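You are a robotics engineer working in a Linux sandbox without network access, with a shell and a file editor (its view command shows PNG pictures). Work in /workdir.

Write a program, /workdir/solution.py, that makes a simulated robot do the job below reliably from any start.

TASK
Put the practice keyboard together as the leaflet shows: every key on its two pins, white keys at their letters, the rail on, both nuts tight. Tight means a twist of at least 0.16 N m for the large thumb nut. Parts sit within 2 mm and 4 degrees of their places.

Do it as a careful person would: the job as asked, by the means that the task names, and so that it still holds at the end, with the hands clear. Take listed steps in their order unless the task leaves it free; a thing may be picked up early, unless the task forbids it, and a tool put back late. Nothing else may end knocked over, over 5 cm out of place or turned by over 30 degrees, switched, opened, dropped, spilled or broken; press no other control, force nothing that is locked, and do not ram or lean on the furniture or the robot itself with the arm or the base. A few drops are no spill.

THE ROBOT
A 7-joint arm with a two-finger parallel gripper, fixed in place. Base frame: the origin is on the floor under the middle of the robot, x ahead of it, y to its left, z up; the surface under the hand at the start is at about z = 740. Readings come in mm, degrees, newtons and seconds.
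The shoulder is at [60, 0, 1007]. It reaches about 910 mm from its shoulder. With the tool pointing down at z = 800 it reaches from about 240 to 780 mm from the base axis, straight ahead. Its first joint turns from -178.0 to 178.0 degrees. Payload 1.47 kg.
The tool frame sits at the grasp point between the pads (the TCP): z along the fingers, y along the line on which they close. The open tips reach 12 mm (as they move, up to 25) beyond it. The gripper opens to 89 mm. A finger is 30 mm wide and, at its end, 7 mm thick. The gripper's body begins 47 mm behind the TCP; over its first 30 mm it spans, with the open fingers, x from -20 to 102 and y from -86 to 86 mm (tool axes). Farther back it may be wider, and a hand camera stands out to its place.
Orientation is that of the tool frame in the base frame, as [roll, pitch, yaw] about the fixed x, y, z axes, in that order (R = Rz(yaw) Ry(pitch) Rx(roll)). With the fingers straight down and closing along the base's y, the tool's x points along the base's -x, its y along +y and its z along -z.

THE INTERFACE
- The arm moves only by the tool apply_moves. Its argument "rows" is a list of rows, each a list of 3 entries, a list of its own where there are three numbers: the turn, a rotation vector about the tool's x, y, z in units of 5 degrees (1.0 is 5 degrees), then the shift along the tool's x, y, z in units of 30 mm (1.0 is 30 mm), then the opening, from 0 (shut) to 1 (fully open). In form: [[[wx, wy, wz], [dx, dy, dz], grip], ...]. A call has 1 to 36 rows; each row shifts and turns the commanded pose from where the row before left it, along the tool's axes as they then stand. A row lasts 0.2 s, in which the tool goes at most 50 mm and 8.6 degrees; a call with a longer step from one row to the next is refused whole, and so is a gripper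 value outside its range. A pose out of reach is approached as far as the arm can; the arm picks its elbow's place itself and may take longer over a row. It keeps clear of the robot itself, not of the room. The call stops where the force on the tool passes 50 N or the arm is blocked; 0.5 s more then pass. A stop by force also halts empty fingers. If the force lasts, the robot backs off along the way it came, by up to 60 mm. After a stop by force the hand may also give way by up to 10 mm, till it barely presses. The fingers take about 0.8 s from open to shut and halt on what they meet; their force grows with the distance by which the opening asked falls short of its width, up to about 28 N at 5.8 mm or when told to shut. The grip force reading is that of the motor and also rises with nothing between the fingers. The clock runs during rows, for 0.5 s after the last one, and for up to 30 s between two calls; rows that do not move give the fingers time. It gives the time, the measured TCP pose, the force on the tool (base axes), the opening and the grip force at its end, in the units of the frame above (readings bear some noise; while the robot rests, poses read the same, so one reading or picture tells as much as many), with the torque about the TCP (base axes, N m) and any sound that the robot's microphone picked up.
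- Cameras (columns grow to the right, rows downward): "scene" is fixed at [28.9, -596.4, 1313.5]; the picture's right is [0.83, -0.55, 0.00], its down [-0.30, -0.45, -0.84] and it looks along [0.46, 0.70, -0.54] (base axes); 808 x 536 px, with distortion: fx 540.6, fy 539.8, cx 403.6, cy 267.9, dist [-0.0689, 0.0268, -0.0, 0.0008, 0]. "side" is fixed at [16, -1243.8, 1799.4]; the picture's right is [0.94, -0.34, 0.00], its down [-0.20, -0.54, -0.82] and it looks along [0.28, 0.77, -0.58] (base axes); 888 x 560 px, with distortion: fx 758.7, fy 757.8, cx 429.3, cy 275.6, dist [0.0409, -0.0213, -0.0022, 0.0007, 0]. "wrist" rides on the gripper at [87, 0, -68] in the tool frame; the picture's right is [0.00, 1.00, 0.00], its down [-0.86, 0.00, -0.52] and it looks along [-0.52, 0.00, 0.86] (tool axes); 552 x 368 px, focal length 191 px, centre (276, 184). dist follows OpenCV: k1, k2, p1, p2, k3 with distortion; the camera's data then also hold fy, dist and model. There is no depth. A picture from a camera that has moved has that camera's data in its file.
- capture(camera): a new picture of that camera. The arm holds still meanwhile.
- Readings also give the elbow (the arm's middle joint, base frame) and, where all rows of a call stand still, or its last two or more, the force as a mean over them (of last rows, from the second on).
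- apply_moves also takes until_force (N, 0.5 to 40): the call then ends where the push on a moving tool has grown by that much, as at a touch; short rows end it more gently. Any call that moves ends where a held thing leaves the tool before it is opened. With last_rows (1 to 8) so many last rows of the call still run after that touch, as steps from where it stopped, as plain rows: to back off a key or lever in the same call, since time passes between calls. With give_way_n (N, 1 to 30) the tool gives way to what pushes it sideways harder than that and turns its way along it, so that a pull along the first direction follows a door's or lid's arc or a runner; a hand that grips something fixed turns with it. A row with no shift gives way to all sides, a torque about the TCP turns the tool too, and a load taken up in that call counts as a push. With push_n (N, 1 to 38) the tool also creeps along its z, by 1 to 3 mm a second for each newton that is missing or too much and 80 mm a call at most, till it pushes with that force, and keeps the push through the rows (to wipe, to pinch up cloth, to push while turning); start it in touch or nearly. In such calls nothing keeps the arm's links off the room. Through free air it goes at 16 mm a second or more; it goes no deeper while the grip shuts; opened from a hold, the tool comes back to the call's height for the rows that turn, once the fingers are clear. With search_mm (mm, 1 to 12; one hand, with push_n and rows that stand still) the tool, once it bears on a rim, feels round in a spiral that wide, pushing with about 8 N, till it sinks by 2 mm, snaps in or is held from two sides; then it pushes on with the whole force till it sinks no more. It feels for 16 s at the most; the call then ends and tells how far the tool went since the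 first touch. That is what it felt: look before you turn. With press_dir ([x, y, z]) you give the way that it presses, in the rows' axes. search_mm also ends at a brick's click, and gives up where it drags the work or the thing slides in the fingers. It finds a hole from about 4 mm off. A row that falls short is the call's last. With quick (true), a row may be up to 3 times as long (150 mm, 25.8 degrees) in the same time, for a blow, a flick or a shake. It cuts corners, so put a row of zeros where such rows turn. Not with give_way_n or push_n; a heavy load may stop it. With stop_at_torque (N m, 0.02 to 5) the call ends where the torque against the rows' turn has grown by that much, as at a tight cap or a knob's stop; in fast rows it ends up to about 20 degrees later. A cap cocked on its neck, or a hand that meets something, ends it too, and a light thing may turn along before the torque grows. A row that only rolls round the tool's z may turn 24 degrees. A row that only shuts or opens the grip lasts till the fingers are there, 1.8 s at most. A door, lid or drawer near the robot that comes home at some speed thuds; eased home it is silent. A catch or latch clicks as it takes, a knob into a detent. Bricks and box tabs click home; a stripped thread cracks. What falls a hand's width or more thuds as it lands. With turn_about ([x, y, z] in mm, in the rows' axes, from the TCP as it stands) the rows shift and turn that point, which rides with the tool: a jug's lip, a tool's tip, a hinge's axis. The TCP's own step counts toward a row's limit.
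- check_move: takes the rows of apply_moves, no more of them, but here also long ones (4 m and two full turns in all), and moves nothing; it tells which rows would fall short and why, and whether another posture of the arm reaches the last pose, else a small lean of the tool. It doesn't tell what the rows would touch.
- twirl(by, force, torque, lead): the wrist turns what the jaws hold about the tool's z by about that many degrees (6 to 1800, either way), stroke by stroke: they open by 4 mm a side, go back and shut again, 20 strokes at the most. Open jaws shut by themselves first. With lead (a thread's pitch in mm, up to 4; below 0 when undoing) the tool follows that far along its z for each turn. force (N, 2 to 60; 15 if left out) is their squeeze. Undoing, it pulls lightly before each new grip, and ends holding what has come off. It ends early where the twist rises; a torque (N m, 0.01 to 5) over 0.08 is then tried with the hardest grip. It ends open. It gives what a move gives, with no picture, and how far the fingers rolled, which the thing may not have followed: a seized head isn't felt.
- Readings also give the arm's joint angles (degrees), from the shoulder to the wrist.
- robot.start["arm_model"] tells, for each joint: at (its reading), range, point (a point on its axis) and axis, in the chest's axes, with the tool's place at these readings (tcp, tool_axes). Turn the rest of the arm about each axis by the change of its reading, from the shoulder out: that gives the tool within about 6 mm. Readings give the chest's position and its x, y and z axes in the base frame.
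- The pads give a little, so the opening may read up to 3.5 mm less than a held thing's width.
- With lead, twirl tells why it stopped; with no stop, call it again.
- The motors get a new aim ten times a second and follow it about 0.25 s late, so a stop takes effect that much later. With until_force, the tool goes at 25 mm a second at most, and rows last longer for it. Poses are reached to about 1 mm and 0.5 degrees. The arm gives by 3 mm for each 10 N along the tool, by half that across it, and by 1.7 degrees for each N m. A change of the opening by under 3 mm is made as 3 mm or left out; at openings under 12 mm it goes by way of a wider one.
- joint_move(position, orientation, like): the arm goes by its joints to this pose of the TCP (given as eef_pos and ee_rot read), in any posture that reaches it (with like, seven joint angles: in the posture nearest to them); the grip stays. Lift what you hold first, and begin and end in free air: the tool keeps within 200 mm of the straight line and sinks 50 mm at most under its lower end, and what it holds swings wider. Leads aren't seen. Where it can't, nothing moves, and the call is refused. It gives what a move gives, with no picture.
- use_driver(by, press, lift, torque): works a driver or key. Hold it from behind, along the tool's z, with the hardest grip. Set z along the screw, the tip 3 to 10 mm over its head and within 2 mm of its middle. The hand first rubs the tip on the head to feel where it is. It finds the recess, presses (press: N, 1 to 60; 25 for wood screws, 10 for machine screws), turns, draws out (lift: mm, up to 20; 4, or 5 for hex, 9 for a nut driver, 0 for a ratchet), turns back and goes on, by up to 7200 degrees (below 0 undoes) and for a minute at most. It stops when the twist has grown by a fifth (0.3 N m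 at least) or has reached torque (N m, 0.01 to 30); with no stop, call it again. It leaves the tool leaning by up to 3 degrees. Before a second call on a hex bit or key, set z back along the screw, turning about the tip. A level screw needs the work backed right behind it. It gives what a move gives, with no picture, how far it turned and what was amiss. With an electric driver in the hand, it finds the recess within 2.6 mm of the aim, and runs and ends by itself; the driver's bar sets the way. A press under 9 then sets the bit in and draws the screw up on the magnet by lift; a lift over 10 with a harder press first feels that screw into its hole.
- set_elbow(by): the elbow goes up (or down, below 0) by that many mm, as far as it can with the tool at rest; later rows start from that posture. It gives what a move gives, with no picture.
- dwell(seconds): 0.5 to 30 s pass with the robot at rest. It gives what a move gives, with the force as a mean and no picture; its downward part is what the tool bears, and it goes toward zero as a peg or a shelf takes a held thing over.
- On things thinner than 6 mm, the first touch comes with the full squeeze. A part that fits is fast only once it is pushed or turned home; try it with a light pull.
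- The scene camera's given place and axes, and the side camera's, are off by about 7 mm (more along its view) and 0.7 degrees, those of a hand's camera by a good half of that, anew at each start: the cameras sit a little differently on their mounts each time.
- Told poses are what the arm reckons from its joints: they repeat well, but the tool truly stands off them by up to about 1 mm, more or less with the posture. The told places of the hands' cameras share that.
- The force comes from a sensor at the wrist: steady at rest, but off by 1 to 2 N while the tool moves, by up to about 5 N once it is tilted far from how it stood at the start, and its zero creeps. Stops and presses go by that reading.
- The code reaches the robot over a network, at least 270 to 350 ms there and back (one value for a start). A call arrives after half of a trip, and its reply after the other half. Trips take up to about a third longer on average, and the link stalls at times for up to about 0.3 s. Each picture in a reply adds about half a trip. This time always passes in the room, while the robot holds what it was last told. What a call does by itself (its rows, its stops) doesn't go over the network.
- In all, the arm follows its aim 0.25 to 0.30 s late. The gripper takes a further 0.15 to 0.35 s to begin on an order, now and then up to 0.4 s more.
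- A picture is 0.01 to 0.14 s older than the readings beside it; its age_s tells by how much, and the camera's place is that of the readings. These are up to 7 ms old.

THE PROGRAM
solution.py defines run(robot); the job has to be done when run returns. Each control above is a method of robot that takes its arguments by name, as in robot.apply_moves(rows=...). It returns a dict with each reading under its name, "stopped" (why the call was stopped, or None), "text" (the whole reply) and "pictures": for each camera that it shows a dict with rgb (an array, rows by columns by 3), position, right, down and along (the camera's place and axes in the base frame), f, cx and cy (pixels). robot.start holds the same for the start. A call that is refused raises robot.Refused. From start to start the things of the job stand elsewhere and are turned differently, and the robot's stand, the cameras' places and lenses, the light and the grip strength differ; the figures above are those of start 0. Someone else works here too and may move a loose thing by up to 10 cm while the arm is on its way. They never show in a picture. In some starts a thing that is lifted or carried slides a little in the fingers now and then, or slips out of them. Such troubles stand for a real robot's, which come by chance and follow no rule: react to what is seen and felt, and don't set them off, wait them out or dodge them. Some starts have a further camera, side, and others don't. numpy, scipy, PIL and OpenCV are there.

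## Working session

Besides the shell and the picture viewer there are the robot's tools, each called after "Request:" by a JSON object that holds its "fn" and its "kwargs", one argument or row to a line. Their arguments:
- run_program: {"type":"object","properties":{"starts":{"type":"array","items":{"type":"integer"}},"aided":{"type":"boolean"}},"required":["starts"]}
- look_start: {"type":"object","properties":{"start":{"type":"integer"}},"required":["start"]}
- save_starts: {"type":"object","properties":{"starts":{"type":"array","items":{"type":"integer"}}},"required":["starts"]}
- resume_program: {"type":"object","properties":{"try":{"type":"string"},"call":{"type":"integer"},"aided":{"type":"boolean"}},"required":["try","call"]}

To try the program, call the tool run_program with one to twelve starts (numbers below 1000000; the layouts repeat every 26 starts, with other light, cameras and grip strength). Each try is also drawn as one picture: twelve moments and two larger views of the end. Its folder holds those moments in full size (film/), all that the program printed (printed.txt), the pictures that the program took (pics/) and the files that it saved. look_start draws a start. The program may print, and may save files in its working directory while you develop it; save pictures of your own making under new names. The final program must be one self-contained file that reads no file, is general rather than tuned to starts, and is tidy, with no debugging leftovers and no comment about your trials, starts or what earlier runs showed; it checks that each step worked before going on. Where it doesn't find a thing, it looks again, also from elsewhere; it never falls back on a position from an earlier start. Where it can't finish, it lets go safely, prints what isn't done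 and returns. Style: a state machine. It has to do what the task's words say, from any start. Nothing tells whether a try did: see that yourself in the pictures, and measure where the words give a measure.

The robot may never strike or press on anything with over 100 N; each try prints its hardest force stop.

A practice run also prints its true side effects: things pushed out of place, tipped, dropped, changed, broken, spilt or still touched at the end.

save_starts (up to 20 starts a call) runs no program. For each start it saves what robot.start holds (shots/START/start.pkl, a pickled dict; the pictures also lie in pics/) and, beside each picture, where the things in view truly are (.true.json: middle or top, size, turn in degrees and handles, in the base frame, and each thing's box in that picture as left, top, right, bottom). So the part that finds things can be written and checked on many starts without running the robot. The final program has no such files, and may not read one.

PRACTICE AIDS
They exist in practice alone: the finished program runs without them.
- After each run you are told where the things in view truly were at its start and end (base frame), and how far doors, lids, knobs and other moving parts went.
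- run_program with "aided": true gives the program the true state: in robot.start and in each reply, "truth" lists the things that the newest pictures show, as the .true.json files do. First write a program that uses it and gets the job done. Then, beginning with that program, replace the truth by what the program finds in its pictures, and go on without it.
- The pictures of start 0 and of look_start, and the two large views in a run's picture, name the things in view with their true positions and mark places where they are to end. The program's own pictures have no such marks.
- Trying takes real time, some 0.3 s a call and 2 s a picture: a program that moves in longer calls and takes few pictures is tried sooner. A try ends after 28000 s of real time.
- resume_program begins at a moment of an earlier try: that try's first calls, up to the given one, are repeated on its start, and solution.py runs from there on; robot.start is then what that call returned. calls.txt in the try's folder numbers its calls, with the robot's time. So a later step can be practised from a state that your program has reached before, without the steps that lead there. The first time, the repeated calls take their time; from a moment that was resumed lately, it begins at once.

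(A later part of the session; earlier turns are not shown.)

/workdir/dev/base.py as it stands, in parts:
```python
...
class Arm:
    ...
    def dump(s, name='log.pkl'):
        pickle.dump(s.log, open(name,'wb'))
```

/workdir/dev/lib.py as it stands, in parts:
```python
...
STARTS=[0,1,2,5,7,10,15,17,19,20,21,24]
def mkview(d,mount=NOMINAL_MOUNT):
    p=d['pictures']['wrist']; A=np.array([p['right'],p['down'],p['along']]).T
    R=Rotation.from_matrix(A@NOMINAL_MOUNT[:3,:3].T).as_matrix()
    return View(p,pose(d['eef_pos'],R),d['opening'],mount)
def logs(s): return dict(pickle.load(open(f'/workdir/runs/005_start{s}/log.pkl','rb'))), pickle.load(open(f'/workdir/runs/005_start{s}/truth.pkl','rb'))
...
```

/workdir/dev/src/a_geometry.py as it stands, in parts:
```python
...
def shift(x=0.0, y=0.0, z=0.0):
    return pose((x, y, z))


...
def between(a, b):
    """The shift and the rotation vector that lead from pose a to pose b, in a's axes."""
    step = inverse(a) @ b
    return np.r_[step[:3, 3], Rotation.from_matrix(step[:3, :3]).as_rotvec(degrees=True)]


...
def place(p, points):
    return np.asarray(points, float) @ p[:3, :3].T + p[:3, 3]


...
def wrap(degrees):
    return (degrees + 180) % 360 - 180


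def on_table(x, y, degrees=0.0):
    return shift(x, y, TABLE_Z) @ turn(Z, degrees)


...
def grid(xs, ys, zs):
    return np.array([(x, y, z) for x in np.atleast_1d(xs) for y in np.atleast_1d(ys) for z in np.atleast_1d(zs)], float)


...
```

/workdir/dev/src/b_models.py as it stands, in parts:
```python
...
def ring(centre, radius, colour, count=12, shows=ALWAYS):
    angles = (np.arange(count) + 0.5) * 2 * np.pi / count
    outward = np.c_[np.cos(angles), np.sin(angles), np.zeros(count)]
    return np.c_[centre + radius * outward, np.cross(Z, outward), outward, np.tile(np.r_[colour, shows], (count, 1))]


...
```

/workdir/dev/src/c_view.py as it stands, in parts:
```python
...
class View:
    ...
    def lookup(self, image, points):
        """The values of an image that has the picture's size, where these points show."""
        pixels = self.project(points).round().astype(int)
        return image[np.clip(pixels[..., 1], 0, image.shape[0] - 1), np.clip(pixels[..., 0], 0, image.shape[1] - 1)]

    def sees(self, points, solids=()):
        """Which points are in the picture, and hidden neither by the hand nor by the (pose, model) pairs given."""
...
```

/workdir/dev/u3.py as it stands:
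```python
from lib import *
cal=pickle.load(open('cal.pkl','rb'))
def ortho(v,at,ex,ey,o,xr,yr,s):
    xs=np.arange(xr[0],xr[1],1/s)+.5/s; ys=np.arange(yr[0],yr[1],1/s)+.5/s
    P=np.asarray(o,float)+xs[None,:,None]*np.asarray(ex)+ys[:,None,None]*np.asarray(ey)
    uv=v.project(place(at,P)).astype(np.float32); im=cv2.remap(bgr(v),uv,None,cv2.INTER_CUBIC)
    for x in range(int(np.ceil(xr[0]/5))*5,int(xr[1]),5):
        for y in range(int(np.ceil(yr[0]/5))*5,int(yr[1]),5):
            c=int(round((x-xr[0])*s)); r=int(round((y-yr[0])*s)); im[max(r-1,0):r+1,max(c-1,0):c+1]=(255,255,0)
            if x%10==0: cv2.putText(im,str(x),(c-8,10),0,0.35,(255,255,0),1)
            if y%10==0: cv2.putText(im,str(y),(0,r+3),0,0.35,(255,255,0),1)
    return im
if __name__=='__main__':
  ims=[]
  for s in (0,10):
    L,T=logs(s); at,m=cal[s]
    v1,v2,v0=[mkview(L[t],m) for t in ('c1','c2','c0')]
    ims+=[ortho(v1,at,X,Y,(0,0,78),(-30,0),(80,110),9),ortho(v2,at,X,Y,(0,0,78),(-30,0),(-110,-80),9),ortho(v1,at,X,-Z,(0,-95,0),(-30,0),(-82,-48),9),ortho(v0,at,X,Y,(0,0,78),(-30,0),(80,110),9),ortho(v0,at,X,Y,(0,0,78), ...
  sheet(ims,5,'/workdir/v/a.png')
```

View /workdir/v/a.png

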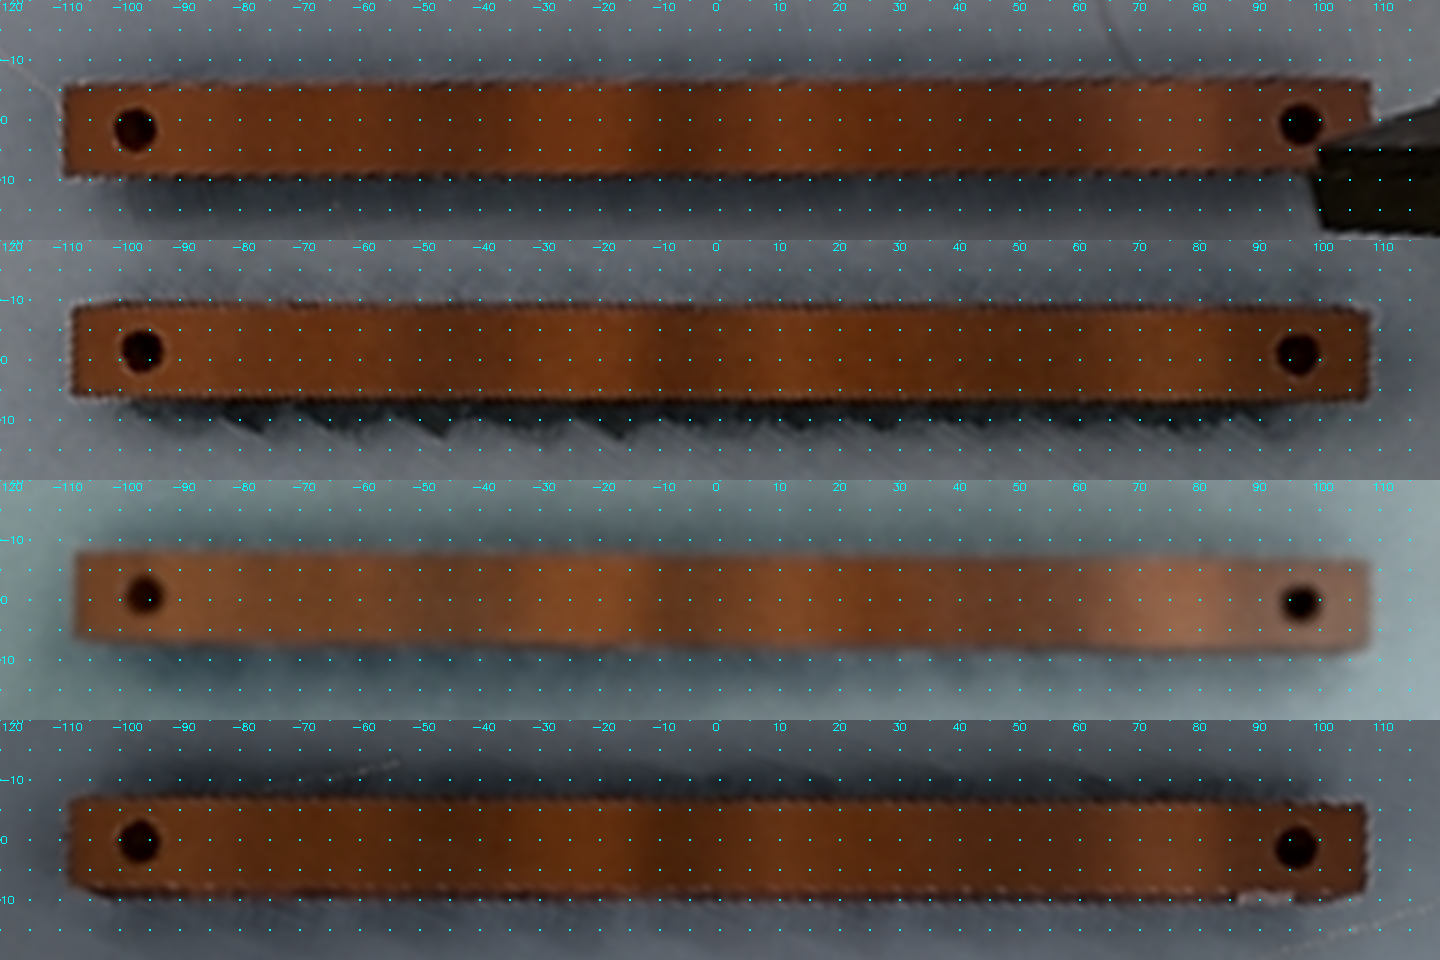

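View /workdir/v/b.png

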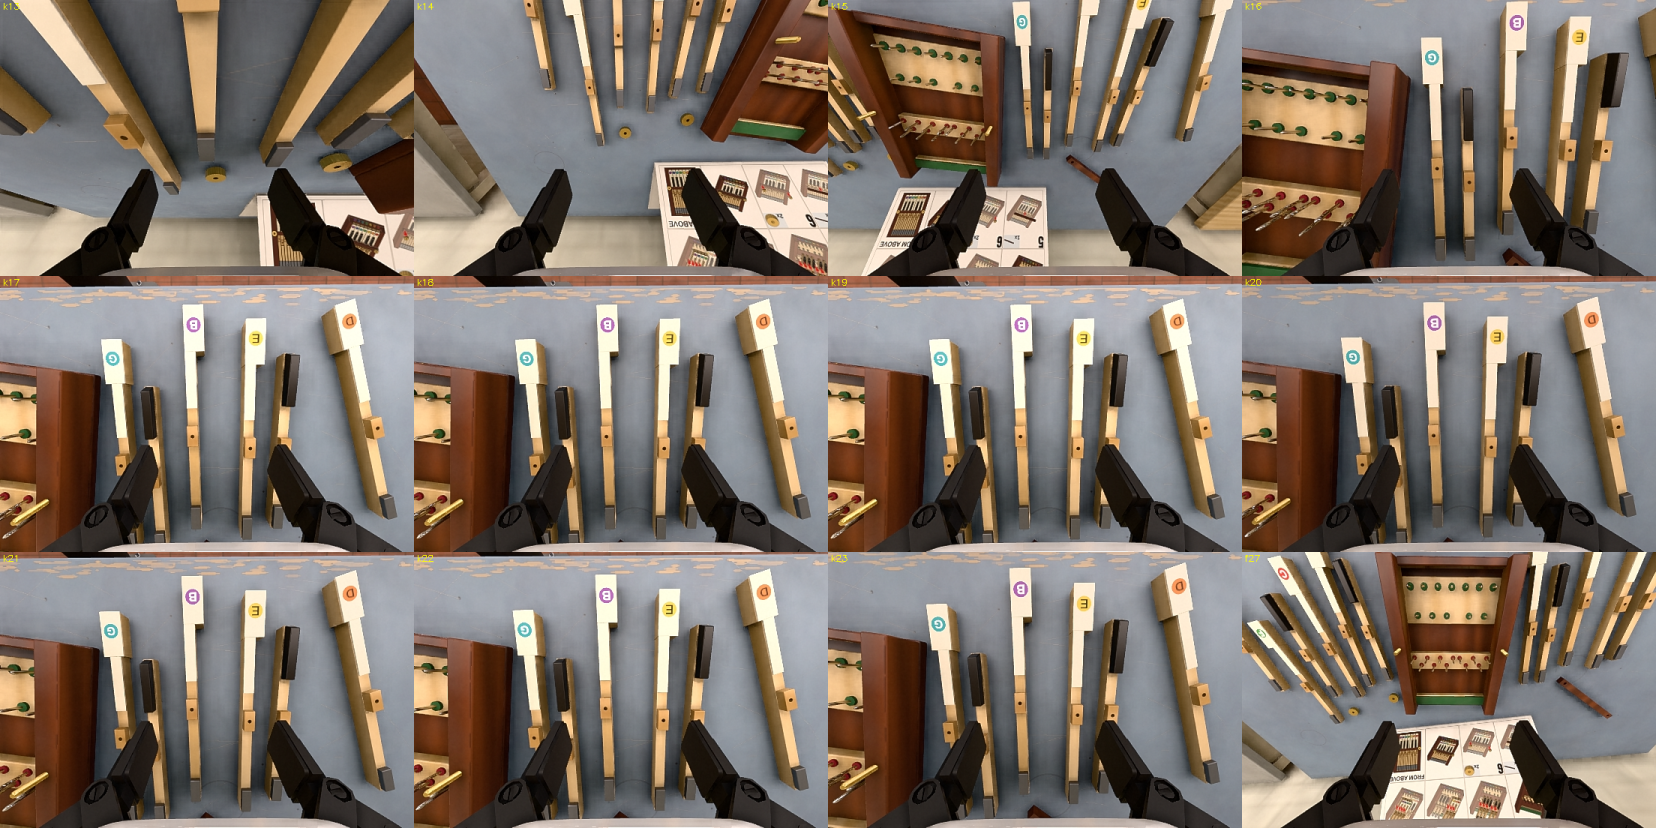

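```bash
cd /workdir/dev; cat > u5.py <<'E'
from u3 import *
def table_colour(v):
    px=v.rgb[::3,::3][v.clear[::3,::3]]+1; px=px[px.sum(1)>150]
    blue=np.log(px[:,2]/px[:,0]); top=np.percentile(blue,95)
    return np.median(px[np.abs(blue-top+.06)<.1],0),(np.abs(blue-top+.06)<.1).mean()
S={k:[] for k in 'table wood woodfront side ivory sharp sharpside lead cheek base felt railwood rail nut button'.split()}; hues={l:[] for l in LETTER_HUE}
KP={}
for s in STARTS:
    L,T=logs(s); at,m=cal[s]; V={t:mkview(L[t],m) for t in L}
    print(s,' '.join(f"{t}:{c[1]:.0f},{np.log(c[0]/c[1]):.2f},{np.log(c[2]/c[1]):.2f}" for t,v in V.items() for c in [table_colour(v)[0]] if t in('high','c0','c1','s0','s3','a1','a3')))
    keys=[]
    for t in T:
        if t['name'].endswith(' key'):
            l=SHARP if 'black' in t['name'] else t['name'][6].upper()
            p=on_table(*t['centre'][:2],t['yaw']+90)@(shift(-1) if l==SHARP else shift(8,-HEAD_OFFSET[l]*.97))
            vs=[V[k] for k in V if k[0]=='s' or k=='c3']
            f=fit(vs,KEYS[l],p,(3,3,0,0,0,2),(3,2,1.5),solids=[(at,FRAME)]); keys.append((l,f.at))
            if f.match<.6: print('   low',l,between(p,f.at),f.match)
    KP[s]=keys
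    sol=[(at,FRAME)]+[(p,KEYS[l]) for l,p in keys]
    for tag,v in V.items():
        if tag[0]=='a' and s in (7,19): continue
        tc=table_colour(v)[0]
        def add(n,p,pts):
            P=place(p,pts); P=P[v.sees(P,sol)]; P=P[np.linalg.norm(P-v.eye,axis=1)<520]
            c=(v.lookup(v.rgb,P)+4)/(tc+3)
            if n in hues: 
                if len(c)==len(pts): return c
            else: S[n].append(np.c_[c,np.full(len(c),s)])
        for l,p in keys:
            add('wood',p,grid(np.linspace(25,65,5),0,18)); add('side',p,grid(np.linspace(-60,90,5),(-6.1,6.1),9)); add('button',p,grid((-7,7),0,27))
            if l==SHARP: add('sharp',p,grid((-95,-80,-65),0,31)); add('sharpside',p,grid((-95,-80,-65),(-5.5,5.5),25)); add('lead',p,grid((85,97),0,23)); add('woodfront',p,grid((-30,-22),0,18))
            else:
                add('ivory',p,grid((-105,-80,-50),0,19.5)); add('lead',p,grid((100,113),0,23))
                a=add(l,p,ring((DISC_X,HEAD_OFFSET[l],19.5),6,RED)[:,:3]); b=add(l,p,grid((-108,-102),HEAD_OFFSET[l]+np.array([-5,0,5]),19.5))
                if a is not None and b is not None:
                    c=a.mean(0)/b.mean(0); h=cv2.cvtColor(c[None,None].astype(np.float32),cv2.COLOR_RGB2HSV)[0,0]; hues[l].append(np.r_[h,s])
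            add('table',p,grid((-60,60),(-20,20),0))
        add('cheek',at,grid(np.linspace(-130,130,6),(-96,96),51.8)); add('base',at,grid((-20,70),np.linspace(-60,60,5),10)); add('felt',at,grid(122,np.linspace(-60,60,5),27)); add('railwood',at,grid(-89,np.linspace(-60,60,5),18))
        for t in T:
            p=on_table(*t['centre'][:2],t['yaw'])
            if 'rail' in t['name']: add('rail',p,grid(np.linspace(-80,80,9),0,14))
            if 'nut' in t['name']: add('nut',p,ring((0,0,12),8,RED,8)[:,:3])
pickle.dump(KP,open('kp.pkl','wb'))
for n,a in S.items():
    a=np.vstack(a); f=np.c_[np.log(a[:,0]/a[:,1]),np.log(a[:,2]/a[:,1]),np.log(a[:,1])]
    print(f'{n:10s}',len(a),*[np.percentile(f[:,i],(3,20,50,80,97)) for i in range(3)])
for l,a in hues.items():
    a=np.array(a); a[:,0]=wrap(a[:,0]-LETTER_HUE[l])+LETTER_HUE[l]; print(l,len(a),np.percentile(a[:,0],(0,10,50,90,100)),np.percentile(a[:,1],(0,50,100)))
pickle.dump(S,open('col.pkl','wb'))
E
python u5.py
```

```text
0 high:130,-0.04,0.05 c0:120,-0.02,0.04 c1:131,-0.04,0.05 s0:135,-0.04,0.05 s3:131,-0.04,0.05 a1:130,-0.03,0.05 a3:130,-0.04,0.05
   low black [ 0.78  4.09  0.   -0.   -0.   -1.61] 0.5612903225806452
1 high:151,-0.14,0.05 c0:130,-0.12,0.03 c1:115,-0.14,0.04 s0:133,-0.15,0.04 s3:145,-0.12,0.05 a1:140,-0.12,0.04 a3:125,-0.14,0.05
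2 high:142,-0.13,0.06 c0:124,-0.12,0.05 c1:129,-0.14,0.06 s0:141,-0.14,0.06 s3:134,-0.14,0.07 a1:122,-0.13,0.05 a3:139,-0.13,0.06
5 high:120,-0.14,0.10 c0:101,-0.15,0.09 c1:88,-0.16,0.11 s0:111,-0.16,0.09 s3:109,-0.15,0.10 a1:110,-0.14,0.08 a3:122,-0.14,0.09
7 high:141,-0.14,0.09 c0:123,-0.12,0.07 c1:137,-0.14,0.09 s0:151,-0.13,0.09 s3:146,-0.13,0.09 a1:140,-0.12,0.08 a3:145,-0.14,0.09
   low F [ 0.15 -1.49  0.    0.    0.    0.33] 0.5709969788519638
10 high:130,-0.06,0.05 c0:91,-0.04,0.02 c1:116,-0.06,0.05 s0:121,-0.06,0.05 s3:118,-0.05,0.05 a1:108,-0.04,0.04 a3:118,-0.06,0.04
15 high:144,-0.07,0.02 c0:147,-0.04,0.01 c1:128,-0.07,0.02 s0:153,-0.07,0.03 s3:143,-0.07,0.02 a1:135,-0.05,0.01 a3:134,-0.07,0.01
17 high:127,-0.08,0.07 c0:112,-0.06,0.06 c1:119,-0.08,0.07 s0:128,-0.08,0.07 s3:110,-0.08,0.07 a1:122,-0.08,0.06 a3:124,-0.08,0.06
19 high:114,-0.06,0.08 c0:95,-0.05,0.06 c1:93,-0.08,0.08 s0:111,-0.07,0.07 s3:114,-0.04,0.08 a1:110,-0.06,0.07 a3:108,-0.06,0.08
20 high:153,-0.12,0.03 c0:163,-0.12,0.02 c1:132,-0.13,0.02 s0:170,-0.13,0.02 s3:154,-0.12,0.03 a1:145,-0.12,0.02 a3:166,-0.12,0.02
21 high:104,-0.12,0.14 c0:85,-0.14,0.15 c1:66,-0.16,0.18 s0:110,-0.13,0.14 s3:104,-0.12,0.15 a1:108,-0.13,0.14 a3:102,-0.13,0.14
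24 high:132,-0.04,0.03 c0:110,-0.04,0.02 c1:119,-0.04,0.02 s0:127,-0.04,0.02 s3:130,-0.04,0.02 a1:135,-0.03,0.01 a3:125,-0.04,0.02
   low black [-0.06 -0.29  0.    0.   -0.    0.33] 0.5972222222222222
table      2039 [-0.04 -0.    0.02  0.06  0.24] [-0.32 -0.05 -0.02  0.    0.03] [-0.86 -0.43 -0.23 -0.02  0.5 ]
wood       3889 [0.19 0.23 0.25 0.27 0.31] [-0.5  -0.43 -0.37 -0.34 -0.3 ] [0.17 0.29 0.38 0.48 0.63]
woodfront  569 [0.17 0.23 0.24 0.26 0.29] [-0.43 -0.38 -0.35 -0.32 -0.28] [0.2  0.33 0.4  0.51 0.7 ]
side       3820 [0.12 0.24 0.3  0.36 0.42] [-1.29 -0.88 -0.6  -0.34 -0.13] [-1.11 -0.68 -0.43 -0.17  0.31]
ivory      1015 [0.04 0.11 0.13 0.15 0.17] [-0.21 -0.19 -0.17 -0.14 -0.09] [0.44 0.53 0.62 0.72 0.89]
sharp      678 [0.08 0.12 0.14 0.19 0.33] [-0.59 -0.2  -0.12 -0.09 -0.05] [-1.58 -0.92 -0.42 -0.2   0.01]
sharpside  809 [-0.27  0.07  0.19  0.4   0.72] [-1.32 -0.76 -0.26 -0.07  0.23] [-3.09 -2.44 -1.89 -0.45  0.23]
lead       1403 [0.08 0.09 0.1  0.11 0.14] [-0.13 -0.1  -0.07 -0.06 -0.03] [-0.46 -0.33 -0.24 -0.08  0.13]
cheek      1028 [0.27 0.35 0.54 0.68 0.8 ] [-0.94 -0.67 -0.36 -0.18 -0.13] [-1.12 -0.94 -0.7  -0.27 -0.07]
base       989 [0.29 0.44 0.66 0.75 0.89] [-1.33 -0.96 -0.65 -0.28 -0.16] [-1.37 -1.12 -0.92 -0.58 -0.2 ]
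felt       455 [-0.73 -0.57 -0.48 -0.41 -0.36] [-0.83 -0.76 -0.7  -0.62 -0.5 ] [-0.52 -0.41 -0.31 -0.25 -0.13]
railwood   411 [0.21 0.24 0.26 0.28 0.32] [-0.52 -0.44 -0.4  -0.34 -0.31] [0.04 0.2  0.32 0.44 0.6 ]
rail       434 [0.54 0.6  0.68 0.74 0.81] [-1.06 -0.89 -0.73 -0.59 -0.41] [-1.09 -0.95 -0.85 -0.73 -0.54]
nut        908 [0.27 0.3  0.32 0.34 0.38] [-1.49 -1.21 -1.01 -0.85 -0.66] [-0.35 -0.19 -0.03  0.12  0.34]
button     1527 [0.26 0.3  0.32 0.35 0.39] [-0.66 -0.56 -0.48 -0.43 -0.37] [-0.01  0.1   0.22  0.33  0.51]
C 31 [-13.11 -11.63  -4.82   0.96  10.36] [0.15 0.22 0.57]
D 28 [21.04 22.1  23.65 26.56 28.28] [0.31 0.47 0.59]
E 30 [46.68 47.47 49.5  51.83 54.42] [0.21 0.39 0.56]
F 34 [ 87.47 122.12 136.45 151.34 172.11] [0.04 0.14 0.28]
G 39 [188.09 192.72 197.32 202.06 203.1 ] [0.11 0.23 0.32]
A 41 [226.52 227.   229.64 232.58 235.25] [0.15 0.29 0.49]
B 26 [254.95 259.45 266.02 282.08 287.57] [0.1  0.17 0.31]
```

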